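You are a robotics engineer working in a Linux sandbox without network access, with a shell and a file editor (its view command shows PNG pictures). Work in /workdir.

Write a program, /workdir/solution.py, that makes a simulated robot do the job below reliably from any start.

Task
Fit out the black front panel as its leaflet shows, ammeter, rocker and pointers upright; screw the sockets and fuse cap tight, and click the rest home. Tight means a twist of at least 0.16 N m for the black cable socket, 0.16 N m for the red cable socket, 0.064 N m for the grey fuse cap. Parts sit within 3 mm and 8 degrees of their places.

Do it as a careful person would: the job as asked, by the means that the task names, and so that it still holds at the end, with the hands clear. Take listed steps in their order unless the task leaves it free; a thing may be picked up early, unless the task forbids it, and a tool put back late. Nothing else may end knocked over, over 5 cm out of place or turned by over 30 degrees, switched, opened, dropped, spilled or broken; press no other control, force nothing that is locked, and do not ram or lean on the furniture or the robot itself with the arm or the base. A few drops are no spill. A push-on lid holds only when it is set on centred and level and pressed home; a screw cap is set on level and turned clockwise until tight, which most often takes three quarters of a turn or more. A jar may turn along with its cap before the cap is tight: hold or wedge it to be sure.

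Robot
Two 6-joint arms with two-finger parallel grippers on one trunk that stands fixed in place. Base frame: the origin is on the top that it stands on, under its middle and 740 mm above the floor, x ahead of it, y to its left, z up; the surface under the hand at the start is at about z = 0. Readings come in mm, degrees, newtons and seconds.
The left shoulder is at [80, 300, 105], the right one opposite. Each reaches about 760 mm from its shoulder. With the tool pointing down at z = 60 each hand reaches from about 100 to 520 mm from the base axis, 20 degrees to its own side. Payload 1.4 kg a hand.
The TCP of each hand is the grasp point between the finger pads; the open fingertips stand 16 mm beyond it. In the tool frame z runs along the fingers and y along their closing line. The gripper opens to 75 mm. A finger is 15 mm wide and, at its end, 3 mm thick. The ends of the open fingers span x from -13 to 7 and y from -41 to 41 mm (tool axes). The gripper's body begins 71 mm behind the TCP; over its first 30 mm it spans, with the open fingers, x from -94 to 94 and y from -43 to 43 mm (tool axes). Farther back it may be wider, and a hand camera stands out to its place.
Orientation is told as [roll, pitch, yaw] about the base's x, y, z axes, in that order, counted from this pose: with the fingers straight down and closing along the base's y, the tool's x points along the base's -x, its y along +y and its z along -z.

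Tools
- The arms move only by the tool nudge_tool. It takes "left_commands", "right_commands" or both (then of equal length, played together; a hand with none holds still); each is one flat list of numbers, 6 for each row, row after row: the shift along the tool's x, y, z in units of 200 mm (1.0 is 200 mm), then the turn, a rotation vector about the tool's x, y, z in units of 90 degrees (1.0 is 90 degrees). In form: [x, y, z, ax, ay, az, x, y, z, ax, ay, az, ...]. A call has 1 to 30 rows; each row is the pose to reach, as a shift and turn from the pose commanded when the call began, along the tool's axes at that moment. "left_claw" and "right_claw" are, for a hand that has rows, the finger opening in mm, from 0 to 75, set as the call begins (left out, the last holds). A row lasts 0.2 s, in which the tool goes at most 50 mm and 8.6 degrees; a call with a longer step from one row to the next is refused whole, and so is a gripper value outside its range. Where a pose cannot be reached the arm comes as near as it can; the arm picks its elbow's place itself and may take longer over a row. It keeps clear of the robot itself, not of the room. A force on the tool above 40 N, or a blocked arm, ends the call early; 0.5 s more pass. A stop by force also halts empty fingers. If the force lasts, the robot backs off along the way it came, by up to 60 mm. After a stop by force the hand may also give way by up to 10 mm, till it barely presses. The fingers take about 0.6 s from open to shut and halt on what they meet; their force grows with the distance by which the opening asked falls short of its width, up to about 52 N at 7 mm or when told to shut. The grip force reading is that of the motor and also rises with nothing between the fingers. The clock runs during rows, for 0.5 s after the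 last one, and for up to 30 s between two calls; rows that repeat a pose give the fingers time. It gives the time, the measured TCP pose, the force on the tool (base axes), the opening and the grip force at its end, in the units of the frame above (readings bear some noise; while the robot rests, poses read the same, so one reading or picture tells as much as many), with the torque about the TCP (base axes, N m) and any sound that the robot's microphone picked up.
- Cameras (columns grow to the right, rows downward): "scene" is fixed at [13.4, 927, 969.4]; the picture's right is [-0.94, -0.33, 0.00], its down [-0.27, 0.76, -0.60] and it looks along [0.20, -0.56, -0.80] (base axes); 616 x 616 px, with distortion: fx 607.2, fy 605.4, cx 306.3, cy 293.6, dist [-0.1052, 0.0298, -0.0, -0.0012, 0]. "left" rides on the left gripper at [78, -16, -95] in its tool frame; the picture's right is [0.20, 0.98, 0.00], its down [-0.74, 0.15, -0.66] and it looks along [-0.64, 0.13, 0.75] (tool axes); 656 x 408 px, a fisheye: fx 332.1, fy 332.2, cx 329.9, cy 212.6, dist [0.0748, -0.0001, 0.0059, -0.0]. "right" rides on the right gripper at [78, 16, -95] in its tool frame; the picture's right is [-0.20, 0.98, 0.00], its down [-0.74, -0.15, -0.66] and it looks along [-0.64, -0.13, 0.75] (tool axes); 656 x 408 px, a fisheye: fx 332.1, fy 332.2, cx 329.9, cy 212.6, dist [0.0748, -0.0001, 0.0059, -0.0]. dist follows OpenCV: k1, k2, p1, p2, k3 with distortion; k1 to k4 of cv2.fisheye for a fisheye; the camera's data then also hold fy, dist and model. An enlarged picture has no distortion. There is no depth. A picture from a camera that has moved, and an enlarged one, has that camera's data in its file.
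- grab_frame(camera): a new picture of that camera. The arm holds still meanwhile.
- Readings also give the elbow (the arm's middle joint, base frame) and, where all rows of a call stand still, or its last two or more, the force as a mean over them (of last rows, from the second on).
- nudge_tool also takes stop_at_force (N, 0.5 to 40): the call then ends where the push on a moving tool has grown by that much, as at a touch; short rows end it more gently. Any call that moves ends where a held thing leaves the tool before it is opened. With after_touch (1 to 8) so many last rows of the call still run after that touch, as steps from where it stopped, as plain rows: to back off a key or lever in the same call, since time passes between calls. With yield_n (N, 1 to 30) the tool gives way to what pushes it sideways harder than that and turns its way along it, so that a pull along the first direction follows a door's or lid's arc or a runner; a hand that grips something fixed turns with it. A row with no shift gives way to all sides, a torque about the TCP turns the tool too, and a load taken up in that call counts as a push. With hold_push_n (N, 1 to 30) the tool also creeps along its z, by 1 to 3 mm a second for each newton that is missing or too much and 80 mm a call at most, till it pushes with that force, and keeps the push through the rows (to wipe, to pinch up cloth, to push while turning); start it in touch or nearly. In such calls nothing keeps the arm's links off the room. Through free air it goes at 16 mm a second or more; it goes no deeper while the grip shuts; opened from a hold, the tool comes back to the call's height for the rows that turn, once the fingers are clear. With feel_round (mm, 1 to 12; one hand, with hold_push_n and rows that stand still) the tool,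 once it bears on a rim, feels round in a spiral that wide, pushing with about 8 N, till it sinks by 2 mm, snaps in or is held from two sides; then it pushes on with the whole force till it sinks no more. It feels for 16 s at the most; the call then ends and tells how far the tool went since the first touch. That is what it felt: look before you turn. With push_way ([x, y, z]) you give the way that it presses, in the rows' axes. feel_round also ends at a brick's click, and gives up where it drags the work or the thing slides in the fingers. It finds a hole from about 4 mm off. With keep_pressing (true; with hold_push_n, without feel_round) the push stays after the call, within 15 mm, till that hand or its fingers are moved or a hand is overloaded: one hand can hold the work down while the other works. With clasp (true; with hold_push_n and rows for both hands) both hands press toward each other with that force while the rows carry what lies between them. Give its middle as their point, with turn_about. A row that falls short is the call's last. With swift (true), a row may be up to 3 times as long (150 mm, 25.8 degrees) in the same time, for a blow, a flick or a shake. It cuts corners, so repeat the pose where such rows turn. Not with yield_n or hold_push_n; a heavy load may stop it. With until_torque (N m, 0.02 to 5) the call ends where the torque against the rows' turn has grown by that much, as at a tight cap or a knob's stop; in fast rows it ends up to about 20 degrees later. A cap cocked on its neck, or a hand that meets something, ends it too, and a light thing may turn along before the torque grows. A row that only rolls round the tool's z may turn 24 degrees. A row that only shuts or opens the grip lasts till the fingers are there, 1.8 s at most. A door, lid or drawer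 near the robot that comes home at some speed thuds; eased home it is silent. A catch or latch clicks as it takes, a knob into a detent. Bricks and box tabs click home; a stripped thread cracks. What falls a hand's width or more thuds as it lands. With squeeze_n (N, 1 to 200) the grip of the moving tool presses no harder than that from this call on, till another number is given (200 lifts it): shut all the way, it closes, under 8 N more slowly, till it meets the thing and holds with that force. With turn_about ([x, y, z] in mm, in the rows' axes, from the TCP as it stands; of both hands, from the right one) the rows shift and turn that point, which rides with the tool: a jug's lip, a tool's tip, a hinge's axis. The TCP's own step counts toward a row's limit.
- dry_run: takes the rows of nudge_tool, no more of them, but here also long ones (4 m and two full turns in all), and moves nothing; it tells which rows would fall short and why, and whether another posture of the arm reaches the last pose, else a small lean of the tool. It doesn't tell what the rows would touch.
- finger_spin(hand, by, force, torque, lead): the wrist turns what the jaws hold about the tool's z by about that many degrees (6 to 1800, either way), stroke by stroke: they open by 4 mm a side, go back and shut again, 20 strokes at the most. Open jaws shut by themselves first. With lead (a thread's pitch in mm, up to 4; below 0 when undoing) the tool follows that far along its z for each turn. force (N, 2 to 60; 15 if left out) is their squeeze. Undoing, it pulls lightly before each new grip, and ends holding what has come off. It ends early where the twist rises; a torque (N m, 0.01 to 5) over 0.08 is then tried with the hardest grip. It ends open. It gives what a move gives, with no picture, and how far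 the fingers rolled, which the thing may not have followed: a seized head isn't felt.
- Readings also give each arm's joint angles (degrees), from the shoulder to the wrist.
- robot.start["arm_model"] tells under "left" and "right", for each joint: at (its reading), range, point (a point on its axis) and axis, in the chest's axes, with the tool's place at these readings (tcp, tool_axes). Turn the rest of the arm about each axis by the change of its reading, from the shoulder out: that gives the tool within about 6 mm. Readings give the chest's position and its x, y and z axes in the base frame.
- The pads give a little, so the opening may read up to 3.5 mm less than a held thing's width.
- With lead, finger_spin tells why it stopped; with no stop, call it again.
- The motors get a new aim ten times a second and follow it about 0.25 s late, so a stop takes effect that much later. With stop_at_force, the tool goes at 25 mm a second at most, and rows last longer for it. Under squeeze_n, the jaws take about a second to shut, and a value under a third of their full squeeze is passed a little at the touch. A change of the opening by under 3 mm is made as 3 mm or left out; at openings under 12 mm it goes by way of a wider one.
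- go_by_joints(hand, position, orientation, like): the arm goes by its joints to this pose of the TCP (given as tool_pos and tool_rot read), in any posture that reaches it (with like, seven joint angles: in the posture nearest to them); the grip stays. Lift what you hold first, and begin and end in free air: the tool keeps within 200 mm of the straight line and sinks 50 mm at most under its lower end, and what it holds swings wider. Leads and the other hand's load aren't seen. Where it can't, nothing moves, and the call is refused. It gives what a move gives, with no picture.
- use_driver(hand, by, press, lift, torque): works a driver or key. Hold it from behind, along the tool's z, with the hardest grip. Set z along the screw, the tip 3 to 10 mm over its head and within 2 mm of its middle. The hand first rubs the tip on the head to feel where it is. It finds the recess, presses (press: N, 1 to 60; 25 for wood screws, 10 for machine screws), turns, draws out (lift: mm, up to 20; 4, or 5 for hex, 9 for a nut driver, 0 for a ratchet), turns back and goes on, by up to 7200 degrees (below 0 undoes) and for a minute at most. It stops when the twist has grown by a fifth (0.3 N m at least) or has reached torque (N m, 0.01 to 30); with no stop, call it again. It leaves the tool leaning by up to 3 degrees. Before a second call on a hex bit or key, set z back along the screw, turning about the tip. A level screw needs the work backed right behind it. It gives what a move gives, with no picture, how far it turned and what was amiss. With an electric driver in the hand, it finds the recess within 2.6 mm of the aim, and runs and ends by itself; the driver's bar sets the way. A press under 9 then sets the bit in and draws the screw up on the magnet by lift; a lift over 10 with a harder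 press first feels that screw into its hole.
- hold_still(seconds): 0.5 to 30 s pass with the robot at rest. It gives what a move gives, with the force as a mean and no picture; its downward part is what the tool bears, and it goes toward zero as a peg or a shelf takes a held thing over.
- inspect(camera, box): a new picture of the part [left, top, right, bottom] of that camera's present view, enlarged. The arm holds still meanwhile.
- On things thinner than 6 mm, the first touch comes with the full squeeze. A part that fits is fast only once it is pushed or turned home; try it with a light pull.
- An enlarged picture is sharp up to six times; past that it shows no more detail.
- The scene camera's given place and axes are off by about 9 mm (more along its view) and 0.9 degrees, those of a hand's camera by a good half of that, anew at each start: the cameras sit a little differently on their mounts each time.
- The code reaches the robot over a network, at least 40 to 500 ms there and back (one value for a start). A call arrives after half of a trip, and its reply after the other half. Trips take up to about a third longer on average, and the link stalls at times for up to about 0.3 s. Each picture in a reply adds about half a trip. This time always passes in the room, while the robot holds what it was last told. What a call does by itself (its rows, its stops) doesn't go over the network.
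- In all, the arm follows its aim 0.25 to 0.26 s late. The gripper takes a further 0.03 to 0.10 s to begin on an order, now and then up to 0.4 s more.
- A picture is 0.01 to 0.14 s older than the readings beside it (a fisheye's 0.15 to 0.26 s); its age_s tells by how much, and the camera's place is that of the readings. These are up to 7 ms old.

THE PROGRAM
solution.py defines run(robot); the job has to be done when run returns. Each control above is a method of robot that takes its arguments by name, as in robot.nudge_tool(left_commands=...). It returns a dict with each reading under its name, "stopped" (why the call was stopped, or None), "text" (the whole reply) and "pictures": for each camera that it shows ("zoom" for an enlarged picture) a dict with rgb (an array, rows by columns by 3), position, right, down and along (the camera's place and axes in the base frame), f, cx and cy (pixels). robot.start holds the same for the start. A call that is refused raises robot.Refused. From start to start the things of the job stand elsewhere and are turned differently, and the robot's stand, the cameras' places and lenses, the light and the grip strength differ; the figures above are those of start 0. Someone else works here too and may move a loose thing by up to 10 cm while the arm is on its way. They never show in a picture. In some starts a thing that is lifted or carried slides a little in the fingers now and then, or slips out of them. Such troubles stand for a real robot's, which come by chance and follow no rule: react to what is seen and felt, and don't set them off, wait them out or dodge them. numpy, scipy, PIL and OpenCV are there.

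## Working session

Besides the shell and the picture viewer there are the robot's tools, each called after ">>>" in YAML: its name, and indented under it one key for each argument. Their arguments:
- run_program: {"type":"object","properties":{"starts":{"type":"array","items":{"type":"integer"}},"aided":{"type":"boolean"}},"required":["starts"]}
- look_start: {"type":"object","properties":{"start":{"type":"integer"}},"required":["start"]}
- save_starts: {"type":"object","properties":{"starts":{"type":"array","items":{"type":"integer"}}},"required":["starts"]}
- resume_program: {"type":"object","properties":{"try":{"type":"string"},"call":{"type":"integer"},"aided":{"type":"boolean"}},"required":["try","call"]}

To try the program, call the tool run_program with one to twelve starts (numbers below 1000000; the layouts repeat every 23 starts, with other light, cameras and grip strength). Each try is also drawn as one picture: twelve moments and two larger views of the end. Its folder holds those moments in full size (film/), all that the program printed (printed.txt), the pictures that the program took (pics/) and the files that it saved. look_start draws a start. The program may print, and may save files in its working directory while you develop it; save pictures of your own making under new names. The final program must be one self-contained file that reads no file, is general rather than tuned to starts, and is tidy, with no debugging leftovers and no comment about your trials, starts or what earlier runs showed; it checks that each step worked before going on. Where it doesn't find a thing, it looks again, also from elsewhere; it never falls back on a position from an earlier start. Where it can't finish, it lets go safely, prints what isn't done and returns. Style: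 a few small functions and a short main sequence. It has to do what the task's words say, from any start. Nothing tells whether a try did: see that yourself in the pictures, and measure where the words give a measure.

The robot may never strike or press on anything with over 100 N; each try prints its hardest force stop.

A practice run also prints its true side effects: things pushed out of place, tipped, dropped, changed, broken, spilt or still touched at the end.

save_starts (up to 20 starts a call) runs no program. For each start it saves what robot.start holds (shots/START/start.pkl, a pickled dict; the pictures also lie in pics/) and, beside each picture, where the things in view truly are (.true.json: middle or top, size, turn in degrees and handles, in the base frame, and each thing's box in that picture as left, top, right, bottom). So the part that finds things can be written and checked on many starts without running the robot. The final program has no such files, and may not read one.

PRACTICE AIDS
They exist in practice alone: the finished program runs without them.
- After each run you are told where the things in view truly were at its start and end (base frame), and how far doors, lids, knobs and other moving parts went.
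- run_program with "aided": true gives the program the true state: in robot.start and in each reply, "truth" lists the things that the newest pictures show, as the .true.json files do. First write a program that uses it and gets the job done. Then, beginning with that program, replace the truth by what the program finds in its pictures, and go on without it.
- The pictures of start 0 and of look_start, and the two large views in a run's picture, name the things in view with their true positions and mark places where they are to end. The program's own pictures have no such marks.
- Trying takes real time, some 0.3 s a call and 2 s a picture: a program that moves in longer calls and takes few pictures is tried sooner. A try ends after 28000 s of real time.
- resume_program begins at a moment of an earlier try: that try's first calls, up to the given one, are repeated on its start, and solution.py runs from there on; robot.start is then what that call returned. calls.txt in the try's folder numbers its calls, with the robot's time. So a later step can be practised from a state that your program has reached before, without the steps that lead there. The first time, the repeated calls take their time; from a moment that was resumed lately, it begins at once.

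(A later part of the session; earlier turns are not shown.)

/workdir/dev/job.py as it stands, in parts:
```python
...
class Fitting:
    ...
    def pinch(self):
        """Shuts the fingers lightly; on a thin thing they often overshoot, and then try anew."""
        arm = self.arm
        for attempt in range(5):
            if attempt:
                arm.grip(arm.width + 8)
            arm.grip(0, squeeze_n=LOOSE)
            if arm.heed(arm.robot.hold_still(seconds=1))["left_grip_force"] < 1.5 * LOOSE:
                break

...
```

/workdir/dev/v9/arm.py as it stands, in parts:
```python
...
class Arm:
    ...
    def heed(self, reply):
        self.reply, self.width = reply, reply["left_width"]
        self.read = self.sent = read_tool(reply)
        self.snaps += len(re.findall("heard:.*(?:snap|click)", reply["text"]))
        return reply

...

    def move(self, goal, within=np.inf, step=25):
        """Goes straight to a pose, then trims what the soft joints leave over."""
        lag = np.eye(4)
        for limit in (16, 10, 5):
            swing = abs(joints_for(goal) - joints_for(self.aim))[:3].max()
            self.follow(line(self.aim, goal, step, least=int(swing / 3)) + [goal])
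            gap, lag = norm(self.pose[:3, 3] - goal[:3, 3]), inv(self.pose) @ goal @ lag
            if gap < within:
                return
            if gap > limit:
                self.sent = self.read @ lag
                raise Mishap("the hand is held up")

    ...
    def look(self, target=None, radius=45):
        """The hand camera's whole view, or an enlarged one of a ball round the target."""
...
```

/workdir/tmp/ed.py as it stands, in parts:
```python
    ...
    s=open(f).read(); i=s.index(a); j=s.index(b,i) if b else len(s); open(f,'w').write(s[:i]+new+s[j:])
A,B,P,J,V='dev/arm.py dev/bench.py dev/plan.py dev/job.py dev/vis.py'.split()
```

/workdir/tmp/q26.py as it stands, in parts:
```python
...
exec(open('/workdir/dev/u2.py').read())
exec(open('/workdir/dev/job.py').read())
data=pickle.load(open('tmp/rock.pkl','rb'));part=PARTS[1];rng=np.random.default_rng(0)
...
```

```bash
cd /workdir; sed -n 985,1130p solution.py; ls; ls tries 2>/dev/null | tail -30
```

```text
class Bench:
    """What is known of the table: the panel, the leaflet, the parts still loose and other things."""

    def __init__(self, arm, panel):
        self.arm, self.panel, self.leaflet = arm, panel, None
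        self.loose, self.places, self.things, self.guesses = list(PARTS), {}, [], []
        self.blanks = []  # one place for each time that the hand went for a part in vain
        arm.fence = panel[0, 3] + 115

    def look(self, target=None, radius=60):
        """A view of the table without the fixture, or a close one of the fixture without the fitted parts."""
        view = self.arm.look(target, radius)
        view.cover(STAND, self.arm.stand)
        view.cover(UPPER_ARM, self.arm.upper_arm)
        view.floor = 0.0 if target is None else self.floor(target)
        if view.floor:
            view.screens.append((FIXTURE, self.panel))
            for part in PARTS:
                view.cover(HOLE, self.panel @ shift(*part.seat[:2]))
                if part not in self.loose:
                    view.screen(part.shape, self.seat(part))
        else:
            view.screen(FIXTURE, self.panel)
        return view

    def seat(self, part):
        return self.panel @ shift(*part.seat)

    def hides(self, eye, points):
        """For each point, whether the panel or the rack stands between it and an eye."""
        back = inv(self.panel)
        return FIXTURE.hits(apply(back, eye), apply(back, points)).min(0) < 1

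    def floor(self, place):
        """The height of the table, or of the fixture, at a place."""
        x, y, _ = apply(inv(self.panel), place)
        share = FIXTURE.hits(np.array([x, y, 100 - PANEL_TOP]), np.array([[x, y, -PANEL_TOP]])).min()
        return round(100 * max(1 - share, 0))

    def possible(self, match):
        """Whether a match lets its part lie on something, off seats, leaflets and where the hand went in vain."""
        _, part, pose = match
        middle, low = part.middle(pose), apply(pose, part.shape.corners)[:, 2].min()
        floor, blanks = self.floor(middle), sum(norm((middle - place)[:2]) < 15 for place in self.blanks)
        seated = any(norm((middle - self.seat(p)[:3, 3])[:2]) < p.widths[0] / 2 + 4 for p in PARTS)
        printed = leaflet_heights(middle, self.panel, self.leaflet) > 0
        return abs(low - floor) < 3 and not seated and not printed and blanks < (1 if floor else 3)

    def search_panel(self, part):
        """Guesses at where a part lies if it has fallen onto the panel."""
        for x, y in product((-60, 45), (-45, 45)):
            place = apply(self.panel, (x, y - 25 * (x > 0) * (y > 0), 12))
            self.arm.travel(gaze(place, 240), left_claw=75)
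            yield from identify([self.look(place, 100)], place, [part], part, 70)

    def survey(self, wanted=None, swing=0):
        """Looks over the whole table and notes which part each thing on it may be.

        With a swing it looks from other angles, and for the wanted part on the panel too."""
        views = []
        for pose in outlooks(self.panel, swing):
            self.arm.travel(pose, left_claw=0)
            views.append(self.look())
        self.leaflet = find_leaflet(views, self.panel)
        self.things, self.places = things_in(views, self.panel, self.leaflet), {}
        ours = [place for place in self.things if apply(inv(self.panel), place)[1] > -385]
        matches = [match for place in ours for match in identify(views, place, self.loose, wanted)]
        if swing:
            matches += self.search_panel(wanted)
        self.guesses = list(filter(self.possible, matches))
        self.assign()

    def assign(self):
        """Gives each loose part that has no place the best of the guesses left."""
        for score, part, pose in sorted(self.guesses, key=lambda match: -match[0]):
            taken = [p.middle(T) for p, T in self.places.items()]
            free = all(norm(part.middle(pose) - place) > 22 for place in taken)
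            if score > 0.13 and free and part in self.loose and part not in self.places:
                self.places[part] = pose
        taken = [p.middle(T) for p, T in self.places.items()]
        self.things = [place for place in self.things if all(norm(place - p) > 48 for p in taken)]

    def vantage(self, part, attempt):
        """The tool pose from which a part shows best; each new attempt passes over one more."""
        pose, relief = self.places[part], Relief(self, part)
        corners = apply(pose, part.shape.corners * (1.3, 1.3, 1)) + (0, 0, 2)

        def cost(T):
            eye = apply(T, CAMERA)
            hidden = self.hides(eye, corners) | (SHOULDER.hits(eye, corners).min(0) < 1)
            return min(relief.cost(T, 75), 99) + 8 * (1 + T[2, 2]) + abs(T[2, 1]) + 40 * hidden.mean()

        poses = sorted((gaze(part.middle(pose), 230, *stance) for stance in VANTAGES), key=cost)
        return next((T for T in poses[attempt:] + poses[:attempt] if self.arm.can_reach(75, T)), poses[0])

    def measure(self, part, attempt):
        """Takes a close look at a part; where it is not, that place is given up."""
        self.arm.travel(self.vantage(part, attempt), left_claw=75)
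        place = part.middle(self.places.pop(part))
        self.guesses = [(score, p, T) for score, p, T in self.guesses
                        if p is not part or norm(p.middle(T) - place) > 25]
        view = self.look(place)
        found = list(filter(self.possible, identify([view], place, [part] if view.floor else self.loose, part)))
        best = max([0.17, *(score for score, _, _ in found)])
        starts = [shift(*part.middle(pose)) @ turn(z=yaw) @ shift(*-part.middle(pose)) @ pose
                  for score, seen, pose in found if seen is part and score > 0.85 * best for yaw in (0, -6, 6)]
        pose, support = max([(None, 0), *(fit(view, part.shape, start, ON_TABLE) for start in starts)],
                            key=lambda pair: pair[1])
        if support > max(0.25, 0.075 / best):
            self.places[part] = oriented(view, part, pose)
        return part in self.places

    def confirm(self, part):
        """The pose of a part, seen from just over it if it shows; it must not have moved much."""
        pose = self.places[part]
        view = self.look(part.middle(pose))
        view.screens.append((SHOULDER, np.eye(4)))
        if view.shows(apply(pose, part.shape.corners)).mean() < 0.45:
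            return pose
        score, pose = best_match([Patch(view, part.middle(pose), 72)], part.shape, [pose], 14)
        pose, support = fit(view, part.shape, pose, ON_TABLE)
        if score < (0.1 if part.hue and not view.floor else 0.15) or support < 0.2:
            self.blanks.append(part.middle(self.places[part]))
            raise Mishap("it is not where it was")
        self.places[part] = pose
        return pose

    def find(self, part):
        """Looks at the places where a part may be, and over the whole table when they run out."""
        for attempt, swing in enumerate((None, 0, 12, -12)):
            if swing is not None:
                self.survey(part, swing)
            for _ in range(4 + 6 * attempt):
                if part in self.places and self.measure(part, attempt):
                    return self.places[part]
                self.assign()
        self.blanks = []
        raise Lost("it is not to be found")


# ---------------------------------------------------------------- room for the hand

PAD = 12.0  # the point of the pads that takes a part lies this far beyond the TCP

dev
pics
runs
shots
solution.py
start0
tmp
```

```bash
cd /workdir; ls runs | tail -5; d=$(ls -d runs/*042* | head -1); find $d | head -30; for f in $(find $d -name printed.txt); do cat $f | cut -c1-260; done; for f in $(find $d -name calls.txt); do tail -14 $f | cut -c1-260; done
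```

```text
041_start308
041_start309
041_start310
041_start311
042_start306
runs/042_start306
runs/042_start306/film
runs/042_start306/film/05_45s.png
runs/042_start306/film/02_16s.png
runs/042_start306/film/07_57s.png
runs/042_start306/film/09_90s.png
runs/042_start306/film/03_34s.png
runs/042_start306/film/00_0s.png
runs/042_start306/film/01_8s.png
runs/042_start306/film/04_40s.png
runs/042_start306/film/06_51s.png
runs/042_start306/film/11_99s.png
runs/042_start306/film/10_95s.png
runs/042_start306/film/08_63s.png
runs/042_start306/calls.txt
runs/042_start306/solution.py
runs/042_start306/printed.txt
runs/042_start306/pics
runs/042_start306/pics/057_zoom.png
runs/042_start306/pics/051_zoom.json
runs/042_start306/pics/055_zoom.json
runs/042_start306/pics/051_zoom.png
runs/042_start306/pics/057_zoom.json
runs/042_start306/pics/055_zoom.png
runs/042_start306/pics/053_zoom.png
runs/042_start306/pics/053_zoom.json
runs/042_start306/film.png
95.3 [428.9, 548.9, 78.6] [3.9, -10.2, 47.9] [-0.5, -0.3, -1.5] [-0.04, 0.02, 0.02] [-33.0, 42.7, 0.0, 55.7, 72.8, 96.4, 14.7]
3]
right_width: 75.0
right_grip_force: 0.0
right_joint angles: [0.4, 25.9, 0.0, 73.6, 81.7, 89.7, 0.4]
right_elbow: [194.8, -299.0, 341.9]
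left joints allow a turn about the tool's z of: [130.0, -100.0]
chest position: [0.0, 0.0, 104.9]
chest axes: [[1.0, 0.0, 0.0], [0.0, 1.0, 0.0], [0.0, 0.0, 1.0]]
96.5 [430.0, 550.7, 80.2] [3.8, -10.6, 48.1] [-4.6, -3.1, -2.4] [0.01, -0.01, -0.02] [-33.2, 42.7, 0.0, 55.2, 72.7, 96.4, 14.7]
97.8 [430.1, 550.8, 80.3] [3.8, -10.7, 48.1] [-5.2, -3.0, -2.1] [0.01, -0.02, -0.03] [-33.2, 42.7, 0.0, 55.2, 72.7, 96.4, 14.7]
99.0 [430.2, 550.8, 80.3] [3.8, -10.7, 48.1] [-4.5, -2.8, -2.9] [0.02, -0.01, 0.02] [-33.2, 42.7, 0.0, 55.2, 72.7, 96.4, 14.7]
31 63.0 s nudge_tool
32 63.2 s grab_frame
33 68.4 s nudge_tool
34 68.5 s grab_frame
35 89.6 s nudge_tool
36 89.7 s inspect
37 95.3 s nudge_tool
38 95.4 s inspect
39 96.5 s hold_still
40 96.6 s inspect
41 97.8 s hold_still
42 97.9 s inspect
43 99.0 s hold_still
44 99.2 s inspect
```

```bash
cd /workdir; cat dev/final.py; grep -n "def confirm" -A16 dev/bench.py
```

```text
import re,ast,builtins
src=open('/workdir/dev/head.py').read()+'\n'+'\n\n'.join(open(f'/workdir/dev/{f}.py').read().strip('\n')+'\n' for f in 'geo kin vis models parts match arm panel bench plan job main'.split())
src=re.sub(r'(?m)^ *(note|show)\(.*\n','',src)
src=re.sub(r'\n{4,}','\n\n\n',src)
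open('/workdir/solution.py','w').write(src)
tree=ast.parse(src)
loads=[n.id for n in ast.walk(tree) if isinstance(n,ast.Name) and isinstance(n.ctx,ast.Load)]
attrs=[n.attr for n in ast.walk(tree) if isinstance(n,ast.Attribute) and isinstance(n.ctx,ast.Load)]
defined=set(dir(builtins))
for n in ast.walk(tree):
    if isinstance(n,(ast.Import,ast.ImportFrom)):
        for a in n.names:
            defined.add(a.asname or a.name)
            if (a.asname or a.name) not in loads: print('unused import',a.name)
    if isinstance(n,(ast.FunctionDef,ast.ClassDef)):
        defined.add(n.name)
        if n.name not in loads+attrs and n.name not in('run','__init__'): print('unused def',n.name)
    if isinstance(n,ast.Name) and isinstance(n.ctx,ast.Store): defined.add(n.id)
    if isinstance(n,ast.arg): defined.add(n.arg)
    if isinstance(n,ast.ExceptHandler): defined.add(n.name)
    if isinstance(n,ast.Attribute) and isinstance(n.ctx,ast.Store) and n.attr not in attrs: print('unused attr',n.attr)
    if isinstance(n,ast.FunctionDef):
        L={m.id for m in ast.walk(n) if isinstance(m,ast.Name) and isinstance(m.ctx,ast.Load)}
        S={m.id for m in ast.walk(n) if isinstance(m,ast.Name) and isinstance(m.ctx,ast.Store)}|{a.arg for a in n.args.args}
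        if S-L-{'_','self'}: print('unused in',n.name,S-L-{'_','self'})
        if n.end_lineno-n.lineno>30: print('long',n.name,n.end_lineno-n.lineno)
for n in tree.body:
    if isinstance(n,ast.Assign):
        for m in ast.walk(n.targets[0]):
            if isinstance(m,ast.Name) and m.id not in loads: print('unused global',m.id)
print('undefined',set(loads)-defined)
for i,l in enumerate(src.split('\n'),1):
    if len(l)>120: print('wide',i,len(l),l[:60])
print(len(src.split('\n')),'lines')
224:    def confirm(self, part):
225-        """The pose of a part, seen from just over it if it shows; it must not have moved much."""
226-        pose = self.places[part]
227-        view = self.look(part.middle(pose))
228-        view.screens.append((SHOULDER, np.eye(4)))
229-        note("shows", view.shows(apply(pose, part.shape.corners)).mean())
230-        if view.shows(apply(pose, part.shape.corners)).mean() < 0.45:
231-            return pose
232-        score, pose = best_match([Patch(view, part.middle(pose), 72)], part.shape, [pose], 14)
233-        pose, support = fit(view, part.shape, pose, ON_TABLE)
234-        note("confirm", part.middle(pose) - part.middle(self.places[part]), six(inv(self.places[part]) @ pose)[3:], score, support)
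235-        show(view, part.shape, pose, part)
236-        if score < (0.1 if part.hue and not view.floor else 0.15) or support < 0.2:
237-            self.blanks.append(part.middle(self.places[part]))
238-            raise Mishap("it is not where it was")
239-        self.places[part] = pose
240-        return pose
```

```bash
cd /workdir; python3 - <<'E'
def sub(f,a,b):
    s=open(f).read(); assert s.count(a)==1,(f,a,s.count(a)); open(f,'w').write(s.replace(a,b))
sub('dev/arm.py','''    def move(self, goal, within=np.inf, step=25):''','''    def settle(self):
        """Lets the soft joints and the fingers come to rest."""
        return self.heed(self.robot.hold_still(seconds=1))

    def move(self, goal, within=np.inf, step=25):''')
sub('dev/job.py','arm.heed(arm.robot.hold_still(seconds=1))["left_grip_force"]','arm.settle()["left_grip_force"]')
sub('dev/bench.py','''        view = self.arm.look(target, radius)
''','''        self.arm.settle()
        view = self.arm.look(target, radius)
''')
E
python3 dev/final.py; diff dev/v9/final_c.py solution.py; mkdir -p dev/v10; cp dev/*.py dev/v10/; cp solution.py dev/v10/final_d.py; python3 -m py_compile solution.py && echo ok
```

```text
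undefined set()
1784 lines
769a770,773
>     def settle(self):
>         """Lets the soft joints and the fingers come to rest."""
>         return self.heed(self.robot.hold_still(seconds=1))
> 
997a1002
>         self.arm.settle()
1497c1502
<             if arm.heed(arm.robot.hold_still(seconds=1))["left_grip_force"] < 1.5 * LOOSE:
---
>             if arm.settle()["left_grip_force"] < 1.5 * LOOSE:
ok
```

>>> run_program:
  starts: [306,329,265,266,267,268,269,270,271,272,273,274]
  aided: false

```text
start 306: the program ran to its end; ended at 1237 s after 647 calls; force stops 0; side effects: none; picture: runs/043_start306/film.png
truly, at the start (base frame, mm): panel fuse middle [226.0, 513.0, 19.0], turned 150.0 degrees; ammeter middle [433.0, 569.0, 18.0], turned -131.0 degrees; mains rocker middle [463.0, 222.0, 12.0], turned 102.0 degrees; green lamp lens middle [183.0, 288.0, 8.0], turned -118.0 degrees; yellow lamp lens middle [291.0, 137.0, 8.0], turned -170.0 degrees; black cable socket middle [270.0, 563.0, 17.0], turned -55.0 degrees; red cable socket middle [246.0, 263.0, 17.0], turned 176.0 degrees; red pointer knob middle [315.0, 636.0, 11.0], turned -130.0 degrees; blue pointer knob middle [349.0, 164.0, 11.0], turned -49.0 degrees; red scrap tray middle [350.0, -390.0, 15.0], turned -90.0 degrees; red guard knob middle [270.0, -285.0, 9.0], turned 180.0 degrees; clear roller guard middle [265.0, -165.0, 6.0], turned -90.0 degrees; drive leaflet middle [629.0, -175.0, 133.0], turned -90.0 degrees; yellow roller knob middle [390.0, -5.0, 9.0], turned 180.0 degrees; worn drive roller middle [460.0, -5.0, 6.0], turned -90.0 degrees; new drive roller middle [300.0, -5.0, 6.0], turned -65.0 degrees
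truly, at the end (base frame, mm): ammeter middle [443.0, 445.0, 46.0], turned -90.0 degrees; mains rocker middle [377.0, 338.0, 49.0], turned -90.0 degrees; green lamp lens middle [447.0, 378.0, 53.0], turned 120.0 degrees; yellow lamp lens middle [447.0, 336.0, 53.0], turned 55.0 degrees; black cable socket middle [300.0, 460.0, 51.0], turned 91.0 degrees; red cable socket middle [300.0, 340.0, 51.0], turned 90.0 degrees; grey fuse cap middle [300.0, 400.0, 68.0], turned 9.0 degrees; red pointer knob middle [373.0, 454.0, 63.0], turned -90.0 degrees; blue pointer knob middle [373.0, 396.0, 63.0], turned -89.0 degrees; red scrap tray middle [350.0, -390.0, 15.0], turned -90.0 degrees; red guard knob middle [270.0, -285.0, 9.0], turned 180.0 degrees; clear roller guard middle [265.0, -165.0, 6.0], turned -90.0 degrees; drive leaflet middle [629.0, -175.0, 133.0], turned -90.0 degrees; yellow roller knob middle [390.0, -5.0, 9.0], turned 180.0 degrees; worn drive roller middle [460.0, -5.0, 6.0], turned -90.0 degrees; panel leaflet middle [613.0, 382.0, 133.0], turned -91.0 degrees
The panel is fitted out.

start 329: the program ran to its end; ended at 1492 s after 780 calls; force stops 0; side effects: none; picture: runs/043_start329/film.png
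truly, at the start (base frame, mm): panel fuse middle [226.0, 513.0, 19.0], turned 150.0 degrees; ammeter middle [433.0, 569.0, 18.0], turned -131.0 degrees; mains rocker middle [463.0, 222.0, 12.0], turned 102.0 degrees; green lamp lens middle [183.0, 288.0, 8.0], turned -118.0 degrees; yellow lamp lens middle [291.0, 137.0, 8.0], turned -170.0 degrees; black cable socket middle [270.0, 563.0, 17.0], turned -55.0 degrees; red cable socket middle [246.0, 263.0, 17.0], turned 176.0 degrees; grey fuse cap middle [351.0, 529.0, 10.0], turned -12.0 degrees; red pointer knob middle [315.0, 636.0, 11.0], turned -130.0 degrees; blue pointer knob middle [349.0, 164.0, 11.0], turned -49.0 degrees; red scrap tray middle [350.0, -390.0, 15.0], turned -90.0 degrees; red guard knob middle [270.0, -285.0, 9.0], turned 180.0 degrees; clear roller guard middle [265.0, -165.0, 6.0], turned -90.0 degrees; drive leaflet middle [629.0, -175.0, 133.0], turned -90.0 degrees; yellow roller knob middle [390.0, -5.0, 9.0], turned 180.0 degrees; worn drive roller middle [460.0, -5.0, 6.0], turned -90.0 degrees
truly, at the end (base frame, mm): ammeter middle [443.0, 445.0, 46.0], turned -90.0 degrees; mains rocker middle [377.0, 338.0, 49.0], turned -90.0 degrees; green lamp lens middle [447.0, 378.0, 53.0], turned 23.0 degrees; yellow lamp lens middle [447.0, 336.0, 53.0], turned -43.0 degrees; black cable socket middle [300.0, 460.0, 51.0], turned -53.0 degrees; red cable socket middle [300.0, 340.0, 51.0], turned 76.0 degrees; grey fuse cap middle [300.0, 400.0, 68.0], turned 5.0 degrees; red pointer knob middle [373.0, 454.0, 63.0], turned -90.0 degrees; blue pointer knob middle [373.0, 396.0, 63.0], turned -91.0 degrees; red scrap tray middle [350.0, -390.0, 15.0], turned -90.0 degrees;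 red guard knob middle [270.0, -285.0, 9.0], turned 180.0 degrees; clear roller guard middle [265.0, -165.0, 6.0], turned -90.0 degrees; drive leaflet middle [629.0, -175.0, 133.0], turned -90.0 degrees; yellow roller knob middle [390.0, -5.0, 9.0], turned 180.0 degrees; worn drive roller middle [460.0, -5.0, 6.0], turned -90.0 degrees; panel leaflet middle [613.0, 382.0, 133.0], turned -91.0 degrees
Setback with the ammeter: stopped in row 5 (left hand): the held thing left the tool; the commanded pose is now the measured one
Setback with the fuse cap: it did not go in
The panel is fitted out.

start 265: the program ran to its end; ended at 1217 s after 676 calls; force stops 0; side effects: none; picture: runs/043_start265/film.png
truly, at the start (base frame, mm): panel fuse middle [487.0, 524.0, 19.0], turned 47.0 degrees; ammeter middle [455.0, 608.0, 18.0], turned -50.0 degrees; mains rocker middle [508.0, 102.0, 12.0], turned -163.0 degrees; green lamp lens middle [226.0, 260.0, 8.0], turned 166.0 degrees; yellow lamp lens middle [290.0, 119.0, 8.0], turned -161.0 degrees; black cable socket middle [194.0, 343.0, 17.0], turned -135.0 degrees; red cable socket middle [491.0, 166.0, 17.0], turned 121.0 degrees; grey fuse cap middle [249.0, 660.0, 10.0], turned -123.0 degrees; red pointer knob middle [372.0, 611.0, 11.0], turned 29.0 degrees; blue pointer knob middle [132.0, 184.0, 11.0], turned -106.0 degrees; red scrap tray middle [350.0, -390.0, 15.0], turned -90.0 degrees; red guard knob middle [270.0, -285.0, 9.0], turned 180.0 degrees; clear roller guard middle [265.0, -165.0, 6.0], turned -90.0 degrees; drive leaflet middle [629.0, -175.0, 133.0], turned -90.0 degrees; yellow roller knob middle [390.0, -5.0, 9.0], turned 180.0 degrees; worn drive roller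 middle [460.0, -5.0, 6.0], turned -90.0 degrees
truly, at the end (base frame, mm): ammeter middle [443.0, 445.0, 46.0], turned -90.0 degrees; mains rocker middle [377.0, 338.0, 49.0], turned -90.0 degrees; green lamp lens middle [447.0, 378.0, 53.0], turned 16.0 degrees; yellow lamp lens middle [447.0, 336.0, 53.0], turned 118.0 degrees; black cable socket middle [300.0, 460.0, 51.0], turned 163.0 degrees; red cable socket middle [300.0, 340.0, 51.0], turned -101.0 degrees; grey fuse cap middle [300.0, 400.0, 68.0], turned 35.0 degrees; red pointer knob middle [373.0, 454.0, 63.0], turned -90.0 degrees; blue pointer knob middle [373.0, 396.0, 63.0], turned -90.0 degrees; red scrap tray middle [350.0, -390.0, 15.0], turned -90.0 degrees; red guard knob middle [270.0, -285.0, 9.0], turned 180.0 degrees; clear roller guard middle [265.0, -165.0, 6.0], turned -90.0 degrees; drive leaflet middle [629.0, -175.0, 133.0], turned -90.0 degrees; yellow roller knob middle [390.0, -5.0, 9.0], turned 180.0 degrees; worn drive roller middle [460.0, -5.0, 6.0], turned -90.0 degrees; new drive roller middle [300.0, -5.0, 6.0], turned -65.0 degrees
Setback with the green lens: it did not go in
Setback with the yellow lens: it did not go in
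The panel is fitted out.

start 266: the program ran to its end; ended at 1314 s after 713 calls; force stops 0; side effects: none; picture: runs/043_start266/film.png
truly, at the start (base frame, mm): panel fuse middle [398.0, 124.0, 19.0], turned -167.0 degrees; ammeter middle [356.0, 640.0, 18.0], turned 57.0 degrees; mains rocker middle [454.0, 259.0, 12.0], turned 143.0 degrees; green lamp lens middle [205.0, 334.0, 8.0], turned 94.0 degrees; yellow lamp lens middle [220.0, 466.0, 8.0], turned 55.0 degrees; black cable socket middle [259.0, 580.0, 17.0], turned -178.0 degrees; red cable socket middle [168.0, 222.0, 17.0], turned 102.0 degrees; grey fuse cap middle [387.0, 551.0, 10.0], turned -118.0 degrees; blue pointer knob middle [262.0, 193.0, 11.0], turned -135.0 degrees; red scrap tray middle [350.0, -390.0, 15.0], turned -90.0 degrees; red guard knob middle [270.0, -285.0, 9.0], turned 180.0 degrees; clear roller guard middle [265.0, -165.0, 6.0], turned -90.0 degrees; drive leaflet middle [629.0, -175.0, 133.0], turned -90.0 degrees; yellow roller knob middle [390.0, -5.0, 9.0], turned 180.0 degrees; worn drive roller middle [460.0, -5.0, 6.0], turned -90.0 degrees; new drive roller middle [300.0, -5.0, 6.0], turned -65.0 degrees
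truly, at the end (base frame, mm): ammeter middle [443.0, 445.0, 46.0], turned -90.0 degrees; mains rocker middle [377.0, 338.0, 49.0], turned -90.0 degrees; green lamp lens middle [447.0, 378.0, 53.0], turned -87.0 degrees; yellow lamp lens middle [447.0, 336.0, 53.0], turned 102.0 degrees; black cable socket middle [300.0, 460.0, 51.0], turned -40.0 degrees; red cable socket middle [300.0, 340.0, 51.0], turned -94.0 degrees; grey fuse cap middle [300.0, 400.0, 68.0], turned -87.0 degrees; red pointer knob middle [373.0, 454.0, 63.0], turned -90.0 degrees; blue pointer knob middle [373.0, 396.0, 63.0], turned -92.0 degrees; red scrap tray middle [350.0, -390.0, 15.0], turned -90.0 degrees; red guard knob middle [270.0, -285.0, 9.0], turned 180.0 degrees; clear roller guard middle [265.0, -165.0, 6.0], turned -90.0 degrees; drive leaflet middle [629.0, -175.0, 133.0], turned -90.0 degrees; yellow roller knob middle [390.0, -5.0, 9.0], turned 180.0 degrees; panel leaflet middle [607.0, 420.0, 133.0], turned -88.0 degrees; worn drive roller middle [460.0, -5.0, 6.0], turned -90.0 degrees
Setback with the ammeter: it is not where it was
Setback with the rocker: it is not fast
The panel is fitted out.

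start 267: the program ran to its end; ended at 1434 s after 739 calls; force stops 0; side effects: none; picture: runs/043_start267/film.png
truly, at the start (base frame, mm): panel fuse middle [500.0, 111.0, 19.0], turned -81.0 degrees; ammeter middle [391.0, 567.0, 18.0], turned -123.0 degrees; mains rocker middle [423.0, 145.0, 12.0], turned 165.0 degrees; green lamp lens middle [252.0, 268.0, 8.0], turned 20.0 degrees; yellow lamp lens middle [472.0, 531.0, 8.0], turned -43.0 degrees; black cable socket middle [466.0, 671.0, 17.0], turned -76.0 degrees; red cable socket middle [217.0, 122.0, 17.0], turned -160.0 degrees; grey fuse cap middle [199.0, 428.0, 10.0], turned -160.0 degrees; red pointer knob middle [196.0, 487.0, 11.0], turned -41.0 degrees; blue pointer knob middle [324.0, 127.0, 11.0], turned -27.0 degrees; red scrap tray middle [350.0, -390.0, 15.0], turned -90.0 degrees; red guard knob middle [270.0, -285.0, 9.0], turned 180.0 degrees; clear roller guard middle [265.0, -165.0, 6.0], turned -90.0 degrees; drive leaflet middle [629.0, -175.0, 133.0], turned -90.0 degrees; yellow roller knob middle [390.0, -5.0, 9.0], turned 180.0 degrees; worn drive roller middle [460.0, -5.0, 6.0], turned -90.0 degrees
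truly, at the end (base frame, mm): ammeter middle [443.0, 445.0, 46.0], turned -90.0 degrees; mains rocker middle [377.0, 338.0, 49.0], turned -90.0 degrees; green lamp lens middle [447.0, 378.0, 53.0], turned -128.0 degrees; yellow lamp lens middle [447.0, 336.0, 53.0], turned -51.0 degrees; black cable socket middle [300.0, 460.0, 51.0], turned -44.0 degrees; red cable socket middle [300.0, 340.0, 51.0], turned -108.0 degrees; grey fuse cap middle [300.0, 400.0, 68.0], turned -76.0 degrees; red pointer knob middle [373.0, 454.0, 63.0], turned -89.0 degrees; blue pointer knob middle [373.0, 396.0, 63.0], turned -89.0 degrees; red scrap tray middle [350.0, -390.0, 15.0], turned -90.0 degrees; red guard knob middle [270.0, -285.0, 9.0], turned 180.0 degrees; clear roller guard middle [265.0, -165.0, 6.0], turned -90.0 degrees; drive leaflet middle [629.0, -175.0, 133.0], turned -90.0 degrees; yellow roller knob middle [390.0, -5.0, 9.0], turned 180.0 degrees; worn drive roller middle [460.0, -5.0, 6.0], turned -90.0 degrees; new drive roller middle [300.0, -5.0, 6.0], turned -65.0 degrees
Setback with the black socket: it is not where it was
Setback with the red socket: stopped in row 24 (left hand): the held thing left the tool; the commanded pose is now the measured one
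The panel is fitted out.

start 268: the program ran to its end; ended at 1183 s after 685 calls; force stops 0; side effects: none; picture: runs/043_start268/film.png
truly, at the start (base frame, mm): panel fuse middle [410.0, 123.0, 19.0], turned 26.0 degrees; ammeter middle [335.0, 408.0, 18.0], turned -72.0 degrees; mains rocker middle [310.0, -105.0, 12.0], turned -169.0 degrees; green lamp lens middle [381.0, 10.0, 8.0], turned -136.0 degrees; yellow lamp lens middle [194.0, 78.0, 8.0], turned -17.0 degrees; black cable socket middle [269.0, 493.0, 17.0], turned 139.0 degrees; red cable socket middle [447.0, 14.0, 17.0], turned -54.0 degrees; grey fuse cap middle [216.0, 548.0, 10.0], turned -100.0 degrees; red pointer knob middle [224.0, 430.0, 11.0], turned 14.0 degrees; blue pointer knob middle [271.0, -39.0, 11.0], turned -102.0 degrees; panel leaflet middle [558.0, 298.0, 133.0], turned -89.0 degrees; drive leaflet middle [579.0, -325.0, 133.0], turned -90.0 degrees; worn drive roller middle [410.0, -155.0, 6.0], turned -90.0 degrees; yellow roller knob middle [340.0, -155.0, 9.0], turned 180.0 degrees; clear roller guard middle [215.0, -315.0, 6.0], turned -90.0 degrees; new drive roller middle [250.0, -155.0, 6.0], turned -65.0 degrees
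truly, at the end (base frame, mm): ammeter middle [393.0, 295.0, 46.0], turned -90.0 degrees; mains rocker middle [327.0, 188.0, 49.0], turned -90.0 degrees; green lamp lens middle [397.0, 228.0, 53.0], turned 78.0 degrees; yellow lamp lens middle [397.0, 186.0, 53.0], turned -84.0 degrees; black cable socket middle [250.0, 310.0, 51.0], turned 147.0 degrees; red cable socket middle [250.0, 190.0, 51.0], turned 57.0 degrees; grey fuse cap middle [250.0, 250.0, 68.0], turned -19.0 degrees; red pointer knob middle [323.0, 304.0, 63.0], turned -90.0 degrees; blue pointer knob middle [323.0, 246.0, 63.0], turned -90.0 degrees; drive leaflet middle [579.0, -325.0, 133.0], turned -90.0 degrees; worn drive roller middle [410.0, -155.0, 6.0], turned -90.0 degrees; yellow roller knob middle [340.0, -155.0, 9.0], turned 180.0 degrees; clear roller guard middle [215.0, -315.0, 6.0], turned -90.0 degrees; new drive roller middle [250.0, -155.0, 6.0], turned -65.0 degrees; red guard knob middle [220.0, -435.0, 9.0], turned 180.0 degrees; panel leaflet middle [558.0, 298.0, 133.0], turned -89.0 degrees
Setback with the rocker: it is not fast
The panel is fitted out.

start 269: the program ran to its end; ended at 1249 s after 711 calls; force stops 0; side effects: none; picture: runs/043_start269/film.png
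truly, at the start (base frame, mm): panel fuse middle [279.0, 148.0, 19.0], turned -39.0 degrees; ammeter middle [361.0, 625.0, 18.0], turned -19.0 degrees; mains rocker middle [368.0, 228.0, 17.0], turned -139.0 degrees; green lamp lens middle [173.0, 227.0, 8.0], turned 108.0 degrees; yellow lamp lens middle [159.0, 412.0, 8.0], turned 29.0 degrees; black cable socket middle [377.0, 707.0, 17.0], turned 147.0 degrees; red cable socket middle [429.0, 262.0, 17.0], turned 164.0 degrees; grey fuse cap middle [433.0, 590.0, 10.0], turned -149.0 degrees; red pointer knob middle [139.0, 620.0, 11.0], turned 153.0 degrees; blue pointer knob middle [202.0, 281.0, 11.0], turned 158.0 degrees; red scrap tray middle [300.0, -340.0, 15.0], turned -90.0 degrees; red guard knob middle [220.0, -235.0, 9.0], turned 180.0 degrees; drive leaflet middle [579.0, -125.0, 133.0], turned -90.0 degrees; clear roller guard middle [215.0, -115.0, 6.0], turned -90.0 degrees; worn drive roller middle [410.0, 45.0, 6.0], turned -90.0 degrees; yellow roller knob middle [340.0, 45.0, 9.0], turned 180.0 degrees
truly, at the end (base frame, mm): ammeter middle [393.0, 495.0, 46.0], turned -90.0 degrees; mains rocker middle [327.0, 388.0, 49.0], turned -90.0 degrees; green lamp lens middle [397.0, 428.0, 53.0], turned 15.0 degrees; yellow lamp lens middle [397.0, 386.0, 53.0], turned 81.0 degrees; black cable socket middle [250.0, 510.0, 51.0], turned -9.0 degrees; red cable socket middle [250.0, 390.0, 51.0], turned -114.0 degrees; grey fuse cap middle [250.0, 450.0, 68.0], turned 2.0 degrees; red pointer knob middle [323.0, 504.0, 63.0], turned -91.0 degrees; blue pointer knob middle [323.0, 446.0, 63.0], turned -91.0 degrees; red scrap tray middle [300.0, -340.0, 15.0], turned -90.0 degrees; red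 guard knob middle [220.0, -235.0, 9.0], turned 180.0 degrees; drive leaflet middle [579.0, -125.0, 133.0], turned -90.0 degrees; clear roller guard middle [215.0, -115.0, 6.0], turned -90.0 degrees; yellow roller knob middle [340.0, 45.0, 9.0], turned 180.0 degrees; new drive roller middle [250.0, 45.0, 6.0], turned -65.0 degrees; worn drive roller middle [410.0, 45.0, 6.0], turned -90.0 degrees
Setback with the black socket: it is not where it was
Setback with the blue knob: it did not go in
The panel is fitted out.

start 270: the program ran to its end; ended at 1114 s after 623 calls; force stops 0; side effects: none; picture: runs/043_start270/film.png
truly, at the start (base frame, mm): panel fuse middle [209.0, 167.0, 19.0], turned -109.0 degrees; ammeter middle [462.0, 567.0, 18.0], turned 151.0 degrees; mains rocker middle [444.0, 270.0, 17.0], turned -91.0 degrees; green lamp lens middle [522.0, 114.0, 8.0], turned -80.0 degrees; yellow lamp lens middle [345.0, 123.0, 8.0], turned 175.0 degrees; black cable socket middle [209.0, 527.0, 17.0], turned 141.0 degrees; red cable socket middle [215.0, 418.0, 17.0], turned 10.0 degrees; grey fuse cap middle [329.0, 544.0, 10.0], turned -43.0 degrees; red pointer knob middle [367.0, 672.0, 11.0], turned 98.0 degrees; blue pointer knob middle [128.0, 380.0, 11.0], turned -142.0 degrees; red scrap tray middle [350.0, -390.0, 15.0], turned -90.0 degrees; red guard knob middle [270.0, -285.0, 9.0], turned 180.0 degrees; clear roller guard middle [265.0, -165.0, 6.0], turned -90.0 degrees; drive leaflet middle [629.0, -175.0, 133.0], turned -90.0 degrees; yellow roller knob middle [390.0, -5.0, 9.0], turned 180.0 degrees; worn drive roller middle [460.0, -5.0, 6.0], turned -90.0 degrees
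truly, at the end (base frame, mm): ammeter middle [443.0, 445.0, 46.0], turned -90.0 degrees; mains rocker middle [377.0, 338.0, 49.0], turned -91.0 degrees; green lamp lens middle [447.0, 378.0, 53.0], turned -55.0 degrees; yellow lamp lens middle [447.0, 336.0, 53.0], turned 73.0 degrees; black cable socket middle [300.0, 460.0, 51.0], turned -106.0 degrees; red cable socket middle [300.0, 340.0, 51.0], turned -33.0 degrees; grey fuse cap middle [300.0, 400.0, 68.0], turned 14.0 degrees; red pointer knob middle [373.0, 454.0, 63.0], turned -91.0 degrees; blue pointer knob middle [373.0, 396.0, 63.0], turned -90.0 degrees; red scrap tray middle [350.0, -390.0, 15.0], turned -90.0 degrees; red guard knob middle [270.0, -285.0, 9.0], turned 180.0 degrees; clear roller guard middle [265.0, -165.0, 6.0], turned -90.0 degrees; drive leaflet middle [629.0, -175.0, 133.0], turned -90.0 degrees; yellow roller knob middle [390.0, -5.0, 9.0], turned 180.0 degrees; worn drive roller middle [460.0, -5.0, 6.0], turned -90.0 degrees; new drive roller middle [300.0, -5.0, 6.0], turned -65.0 degrees
The panel is fitted out.

start 271: the program ran to its end; ended at 1231 s after 646 calls; force stops 0; side effects: none; picture: runs/043_start271/film.png
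truly, at the start (base frame, mm): panel fuse middle [478.0, 228.0, 19.0], turned 161.0 degrees; ammeter middle [375.0, 547.0, 18.0], turned -112.0 degrees; mains rocker middle [508.0, 27.0, 12.0], turned 138.0 degrees; green lamp lens middle [502.0, 147.0, 8.0], turned 60.0 degrees; yellow lamp lens middle [493.0, 97.0, 8.0], turned -71.0 degrees; black cable socket middle [203.0, 412.0, 17.0], turned -144.0 degrees; red cable socket middle [262.0, 213.0, 17.0], turned 156.0 degrees; grey fuse cap middle [120.0, 423.0, 10.0], turned -92.0 degrees; red pointer knob middle [458.0, 577.0, 11.0], turned 23.0 degrees; blue pointer knob middle [185.0, 299.0, 11.0], turned 64.0 degrees; red guard knob middle [270.0, -335.0, 9.0], turned 180.0 degrees; red scrap tray middle [350.0, -440.0, 15.0], turned -90.0 degrees; clear roller guard middle [265.0, -215.0, 6.0], turned -90.0 degrees; drive leaflet middle [629.0, -225.0, 133.0], turned -90.0 degrees; yellow roller knob middle [390.0, -55.0, 9.0], turned 180.0 degrees; worn drive roller middle [460.0, -55.0, 6.0], turned -90.0 degrees
truly, at the end (base frame, mm): ammeter middle [443.0, 395.0, 46.0], turned -90.0 degrees; mains rocker middle [377.0, 288.0, 49.0], turned -92.0 degrees; green lamp lens middle [447.0, 328.0, 53.0], turned 71.0 degrees; yellow lamp lens middle [447.0, 286.0, 53.0], turned -166.0 degrees; black cable socket middle [300.0, 410.0, 51.0], turned 135.0 degrees; red cable socket middle [300.0, 290.0, 51.0], turned -63.0 degrees; grey fuse cap middle [300.0, 350.0, 68.0], turned -101.0 degrees; red pointer knob middle [373.0, 404.0, 63.0], turned -88.0 degrees; blue pointer knob middle [373.0, 346.0, 63.0], turned -89.0 degrees; red guard knob middle [270.0, -335.0, 9.0], turned 180.0 degrees; red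 scrap tray middle [350.0, -440.0, 15.0], turned -90.0 degrees; clear roller guard middle [265.0, -215.0, 6.0], turned -90.0 degrees; drive leaflet middle [629.0, -225.0, 133.0], turned -90.0 degrees; yellow roller knob middle [390.0, -55.0, 9.0], turned 180.0 degrees; worn drive roller middle [460.0, -55.0, 6.0], turned -90.0 degrees; new drive roller middle [300.0, -55.0, 6.0], turned -65.0 degrees
The panel is fitted out.

start 272: the program ran to its end; ended at 1472 s after 740 calls; force stops 0; side effects: none; picture: runs/043_start272/film.png
truly, at the start (base frame, mm): panel fuse middle [478.0, 211.0, 19.0], turned -51.0 degrees; ammeter middle [383.0, 631.0, 18.0], turned -96.0 degrees; mains rocker middle [373.0, 142.0, 12.0], turned 64.0 degrees; green lamp lens middle [444.0, 155.0, 8.0], turned 115.0 degrees; yellow lamp lens middle [485.0, 566.0, 8.0], turned 70.0 degrees; black cable socket middle [150.0, 333.0, 17.0], turned -102.0 degrees; red cable socket middle [174.0, 435.0, 17.0], turned 42.0 degrees; grey fuse cap middle [218.0, 576.0, 10.0], turned -144.0 degrees; red pointer knob middle [277.0, 656.0, 11.0], turned -79.0 degrees; blue pointer knob middle [187.0, 273.0, 11.0], turned 89.0 degrees; red scrap tray middle [350.0, -390.0, 15.0], turned -90.0 degrees; red guard knob middle [270.0, -285.0, 9.0], turned 180.0 degrees; clear roller guard middle [265.0, -165.0, 6.0], turned -90.0 degrees; drive leaflet middle [629.0, -175.0, 133.0], turned -90.0 degrees; yellow roller knob middle [390.0, -5.0, 9.0], turned 180.0 degrees; worn drive roller middle [460.0, -5.0, 6.0], turned -90.0 degrees
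truly, at the end (base frame, mm): ammeter middle [443.0, 445.0, 46.0], turned -90.0 degrees; mains rocker middle [377.0, 338.0, 49.0], turned -90.0 degrees; green lamp lens middle [447.0, 378.0, 53.0], turned -14.0 degrees; yellow lamp lens middle [447.0, 336.0, 53.0], turned -89.0 degrees; black cable socket middle [300.0, 460.0, 51.0], turned 140.0 degrees; red cable socket middle [300.0, 340.0, 51.0], turned -74.0 degrees; grey fuse cap middle [300.0, 400.0, 68.0], turned -7.0 degrees; red pointer knob middle [373.0, 454.0, 63.0], turned -90.0 degrees; blue pointer knob middle [373.0, 396.0, 63.0], turned -89.0 degrees; red scrap tray middle [350.0, -390.0, 15.0], turned -90.0 degrees; red guard knob middle [270.0, -285.0, 9.0], turned 180.0 degrees; clear roller guard middle [265.0, -165.0, 6.0], turned -90.0 degrees; drive leaflet middle [629.0, -175.0, 133.0], turned -90.0 degrees; yellow roller knob middle [390.0, -5.0, 9.0], turned 180.0 degrees; worn drive roller middle [460.0, -5.0, 6.0], turned -90.0 degrees; new drive roller middle [300.0, -5.0, 6.0], turned -65.0 degrees
Setback with the rocker: it is not where it was
Setback with the black socket: the hand is held up
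The panel is fitted out.

start 273: the program ran to its end; ended at 1254 s after 667 calls; force stops 0; side effects: none; picture: runs/043_start273/film.png
truly, at the start (base frame, mm): panel fuse middle [233.0, 577.0, 19.0], turned 125.0 degrees; ammeter middle [449.0, 603.0, 18.0], turned -72.0 degrees; mains rocker middle [523.0, 108.0, 12.0], turned -154.0 degrees; green lamp lens middle [322.0, 126.0, 8.0], turned 134.0 degrees; yellow lamp lens middle [348.0, 266.0, 8.0], turned 23.0 degrees; black cable socket middle [262.0, 220.0, 17.0], turned 168.0 degrees; red cable socket middle [144.0, 179.0, 17.0], turned -169.0 degrees; grey fuse cap middle [325.0, 658.0, 10.0], turned -174.0 degrees; red pointer knob middle [295.0, 607.0, 11.0], turned 171.0 degrees; blue pointer knob middle [172.0, 433.0, 11.0], turned -173.0 degrees; red scrap tray middle [350.0, -390.0, 15.0], turned -90.0 degrees; red guard knob middle [270.0, -285.0, 9.0], turned 180.0 degrees; clear roller guard middle [265.0, -165.0, 6.0], turned -90.0 degrees; panel leaflet middle [609.0, 374.0, 133.0], turned -91.0 degrees; drive leaflet middle [629.0, -175.0, 133.0], turned -90.0 degrees; yellow roller knob middle [390.0, -5.0, 9.0], turned 180.0 degrees
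truly, at the end (base frame, mm): ammeter middle [443.0, 445.0, 46.0], turned -90.0 degrees; mains rocker middle [377.0, 338.0, 49.0], turned -90.0 degrees; green lamp lens middle [447.0, 378.0, 53.0], turned -50.0 degrees; yellow lamp lens middle [447.0, 336.0, 53.0], turned -47.0 degrees; black cable socket middle [300.0, 460.0, 51.0], turned -114.0 degrees; red cable socket middle [300.0, 340.0, 51.0], turned -109.0 degrees; grey fuse cap middle [300.0, 400.0, 68.0], turned 21.0 degrees; red pointer knob middle [373.0, 454.0, 63.0], turned -91.0 degrees; blue pointer knob middle [373.0, 396.0, 63.0], turned -89.0 degrees; red scrap tray middle [350.0, -390.0, 15.0], turned -90.0 degrees; red guard knob middle [270.0, -285.0, 9.0], turned 180.0 degrees; clear roller guard middle [265.0, -165.0, 6.0], turned -90.0 degrees; drive leaflet middle [629.0, -175.0, 133.0], turned -90.0 degrees; yellow roller knob middle [390.0, -5.0, 9.0], turned 180.0 degrees; panel leaflet middle [609.0, 374.0, 133.0], turned -91.0 degrees; worn drive roller middle [460.0, -5.0, 6.0], turned -90.0 degrees
The panel is fitted out.

start 274: the program ran to its end; ended at 1394 s after 747 calls; force stops 0; side effects: none; picture: runs/043_start274/film.png
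truly, at the start (base frame, mm): panel fuse middle [174.0, 149.0, 19.0], turned -2.0 degrees; ammeter middle [424.0, 453.0, 18.0], turned -31.0 degrees; mains rocker middle [437.0, 56.0, 12.0], turned -4.0 degrees; green lamp lens middle [178.0, 215.0, 8.0], turned 145.0 degrees; yellow lamp lens middle [427.0, 105.0, 8.0], turned -109.0 degrees; black cable socket middle [379.0, 528.0, 17.0], turned 165.0 degrees; red cable socket middle [52.0, 141.0, 17.0], turned 10.0 degrees; grey fuse cap middle [246.0, 433.0, 10.0], turned 105.0 degrees; red pointer knob middle [332.0, 414.0, 11.0], turned -43.0 degrees; blue pointer knob middle [115.0, 6.0, 11.0], turned -154.0 degrees; drive leaflet middle [579.0, -325.0, 133.0], turned -90.0 degrees; worn drive roller middle [410.0, -155.0, 6.0], turned -90.0 degrees; yellow roller knob middle [340.0, -155.0, 9.0], turned 180.0 degrees; clear roller guard middle [215.0, -315.0, 6.0], turned -90.0 degrees; new drive roller middle [250.0, -155.0, 6.0], turned -65.0 degrees; red guard knob middle [220.0, -435.0, 9.0], turned 180.0 degrees
truly, at the end (base frame, mm): ammeter middle [393.0, 295.0, 46.0], turned -90.0 degrees; mains rocker middle [327.0, 188.0, 49.0], turned -89.0 degrees; green lamp lens middle [397.0, 228.0, 53.0], turned -132.0 degrees; yellow lamp lens middle [397.0, 186.0, 53.0], turned -84.0 degrees; black cable socket middle [250.0, 310.0, 51.0], turned -131.0 degrees; red cable socket middle [250.0, 190.0, 51.0], turned -33.0 degrees; grey fuse cap middle [250.0, 250.0, 68.0], turned -86.0 degrees; red pointer knob middle [323.0, 304.0, 63.0], turned -89.0 degrees; blue pointer knob middle [323.0, 246.0, 63.0], turned -90.0 degrees; drive leaflet middle [579.0, -325.0, 133.0], turned -90.0 degrees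; worn drive roller middle [410.0, -155.0, 6.0], turned -90.0 degrees; yellow roller knob middle [340.0, -155.0, 9.0], turned 180.0 degrees; clear roller guard middle [215.0, -315.0, 6.0], turned -90.0 degrees; new drive roller middle [250.0, -155.0, 6.0], turned -65.0 degrees; red guard knob middle [220.0, -435.0, 9.0], turned 180.0 degrees; panel leaflet middle [579.0, 265.0, 133.0], turned -90.0 degrees
Setback with the rocker: it is not fast
Setback with the rocker: it is not fast
The panel is fitted out.
```

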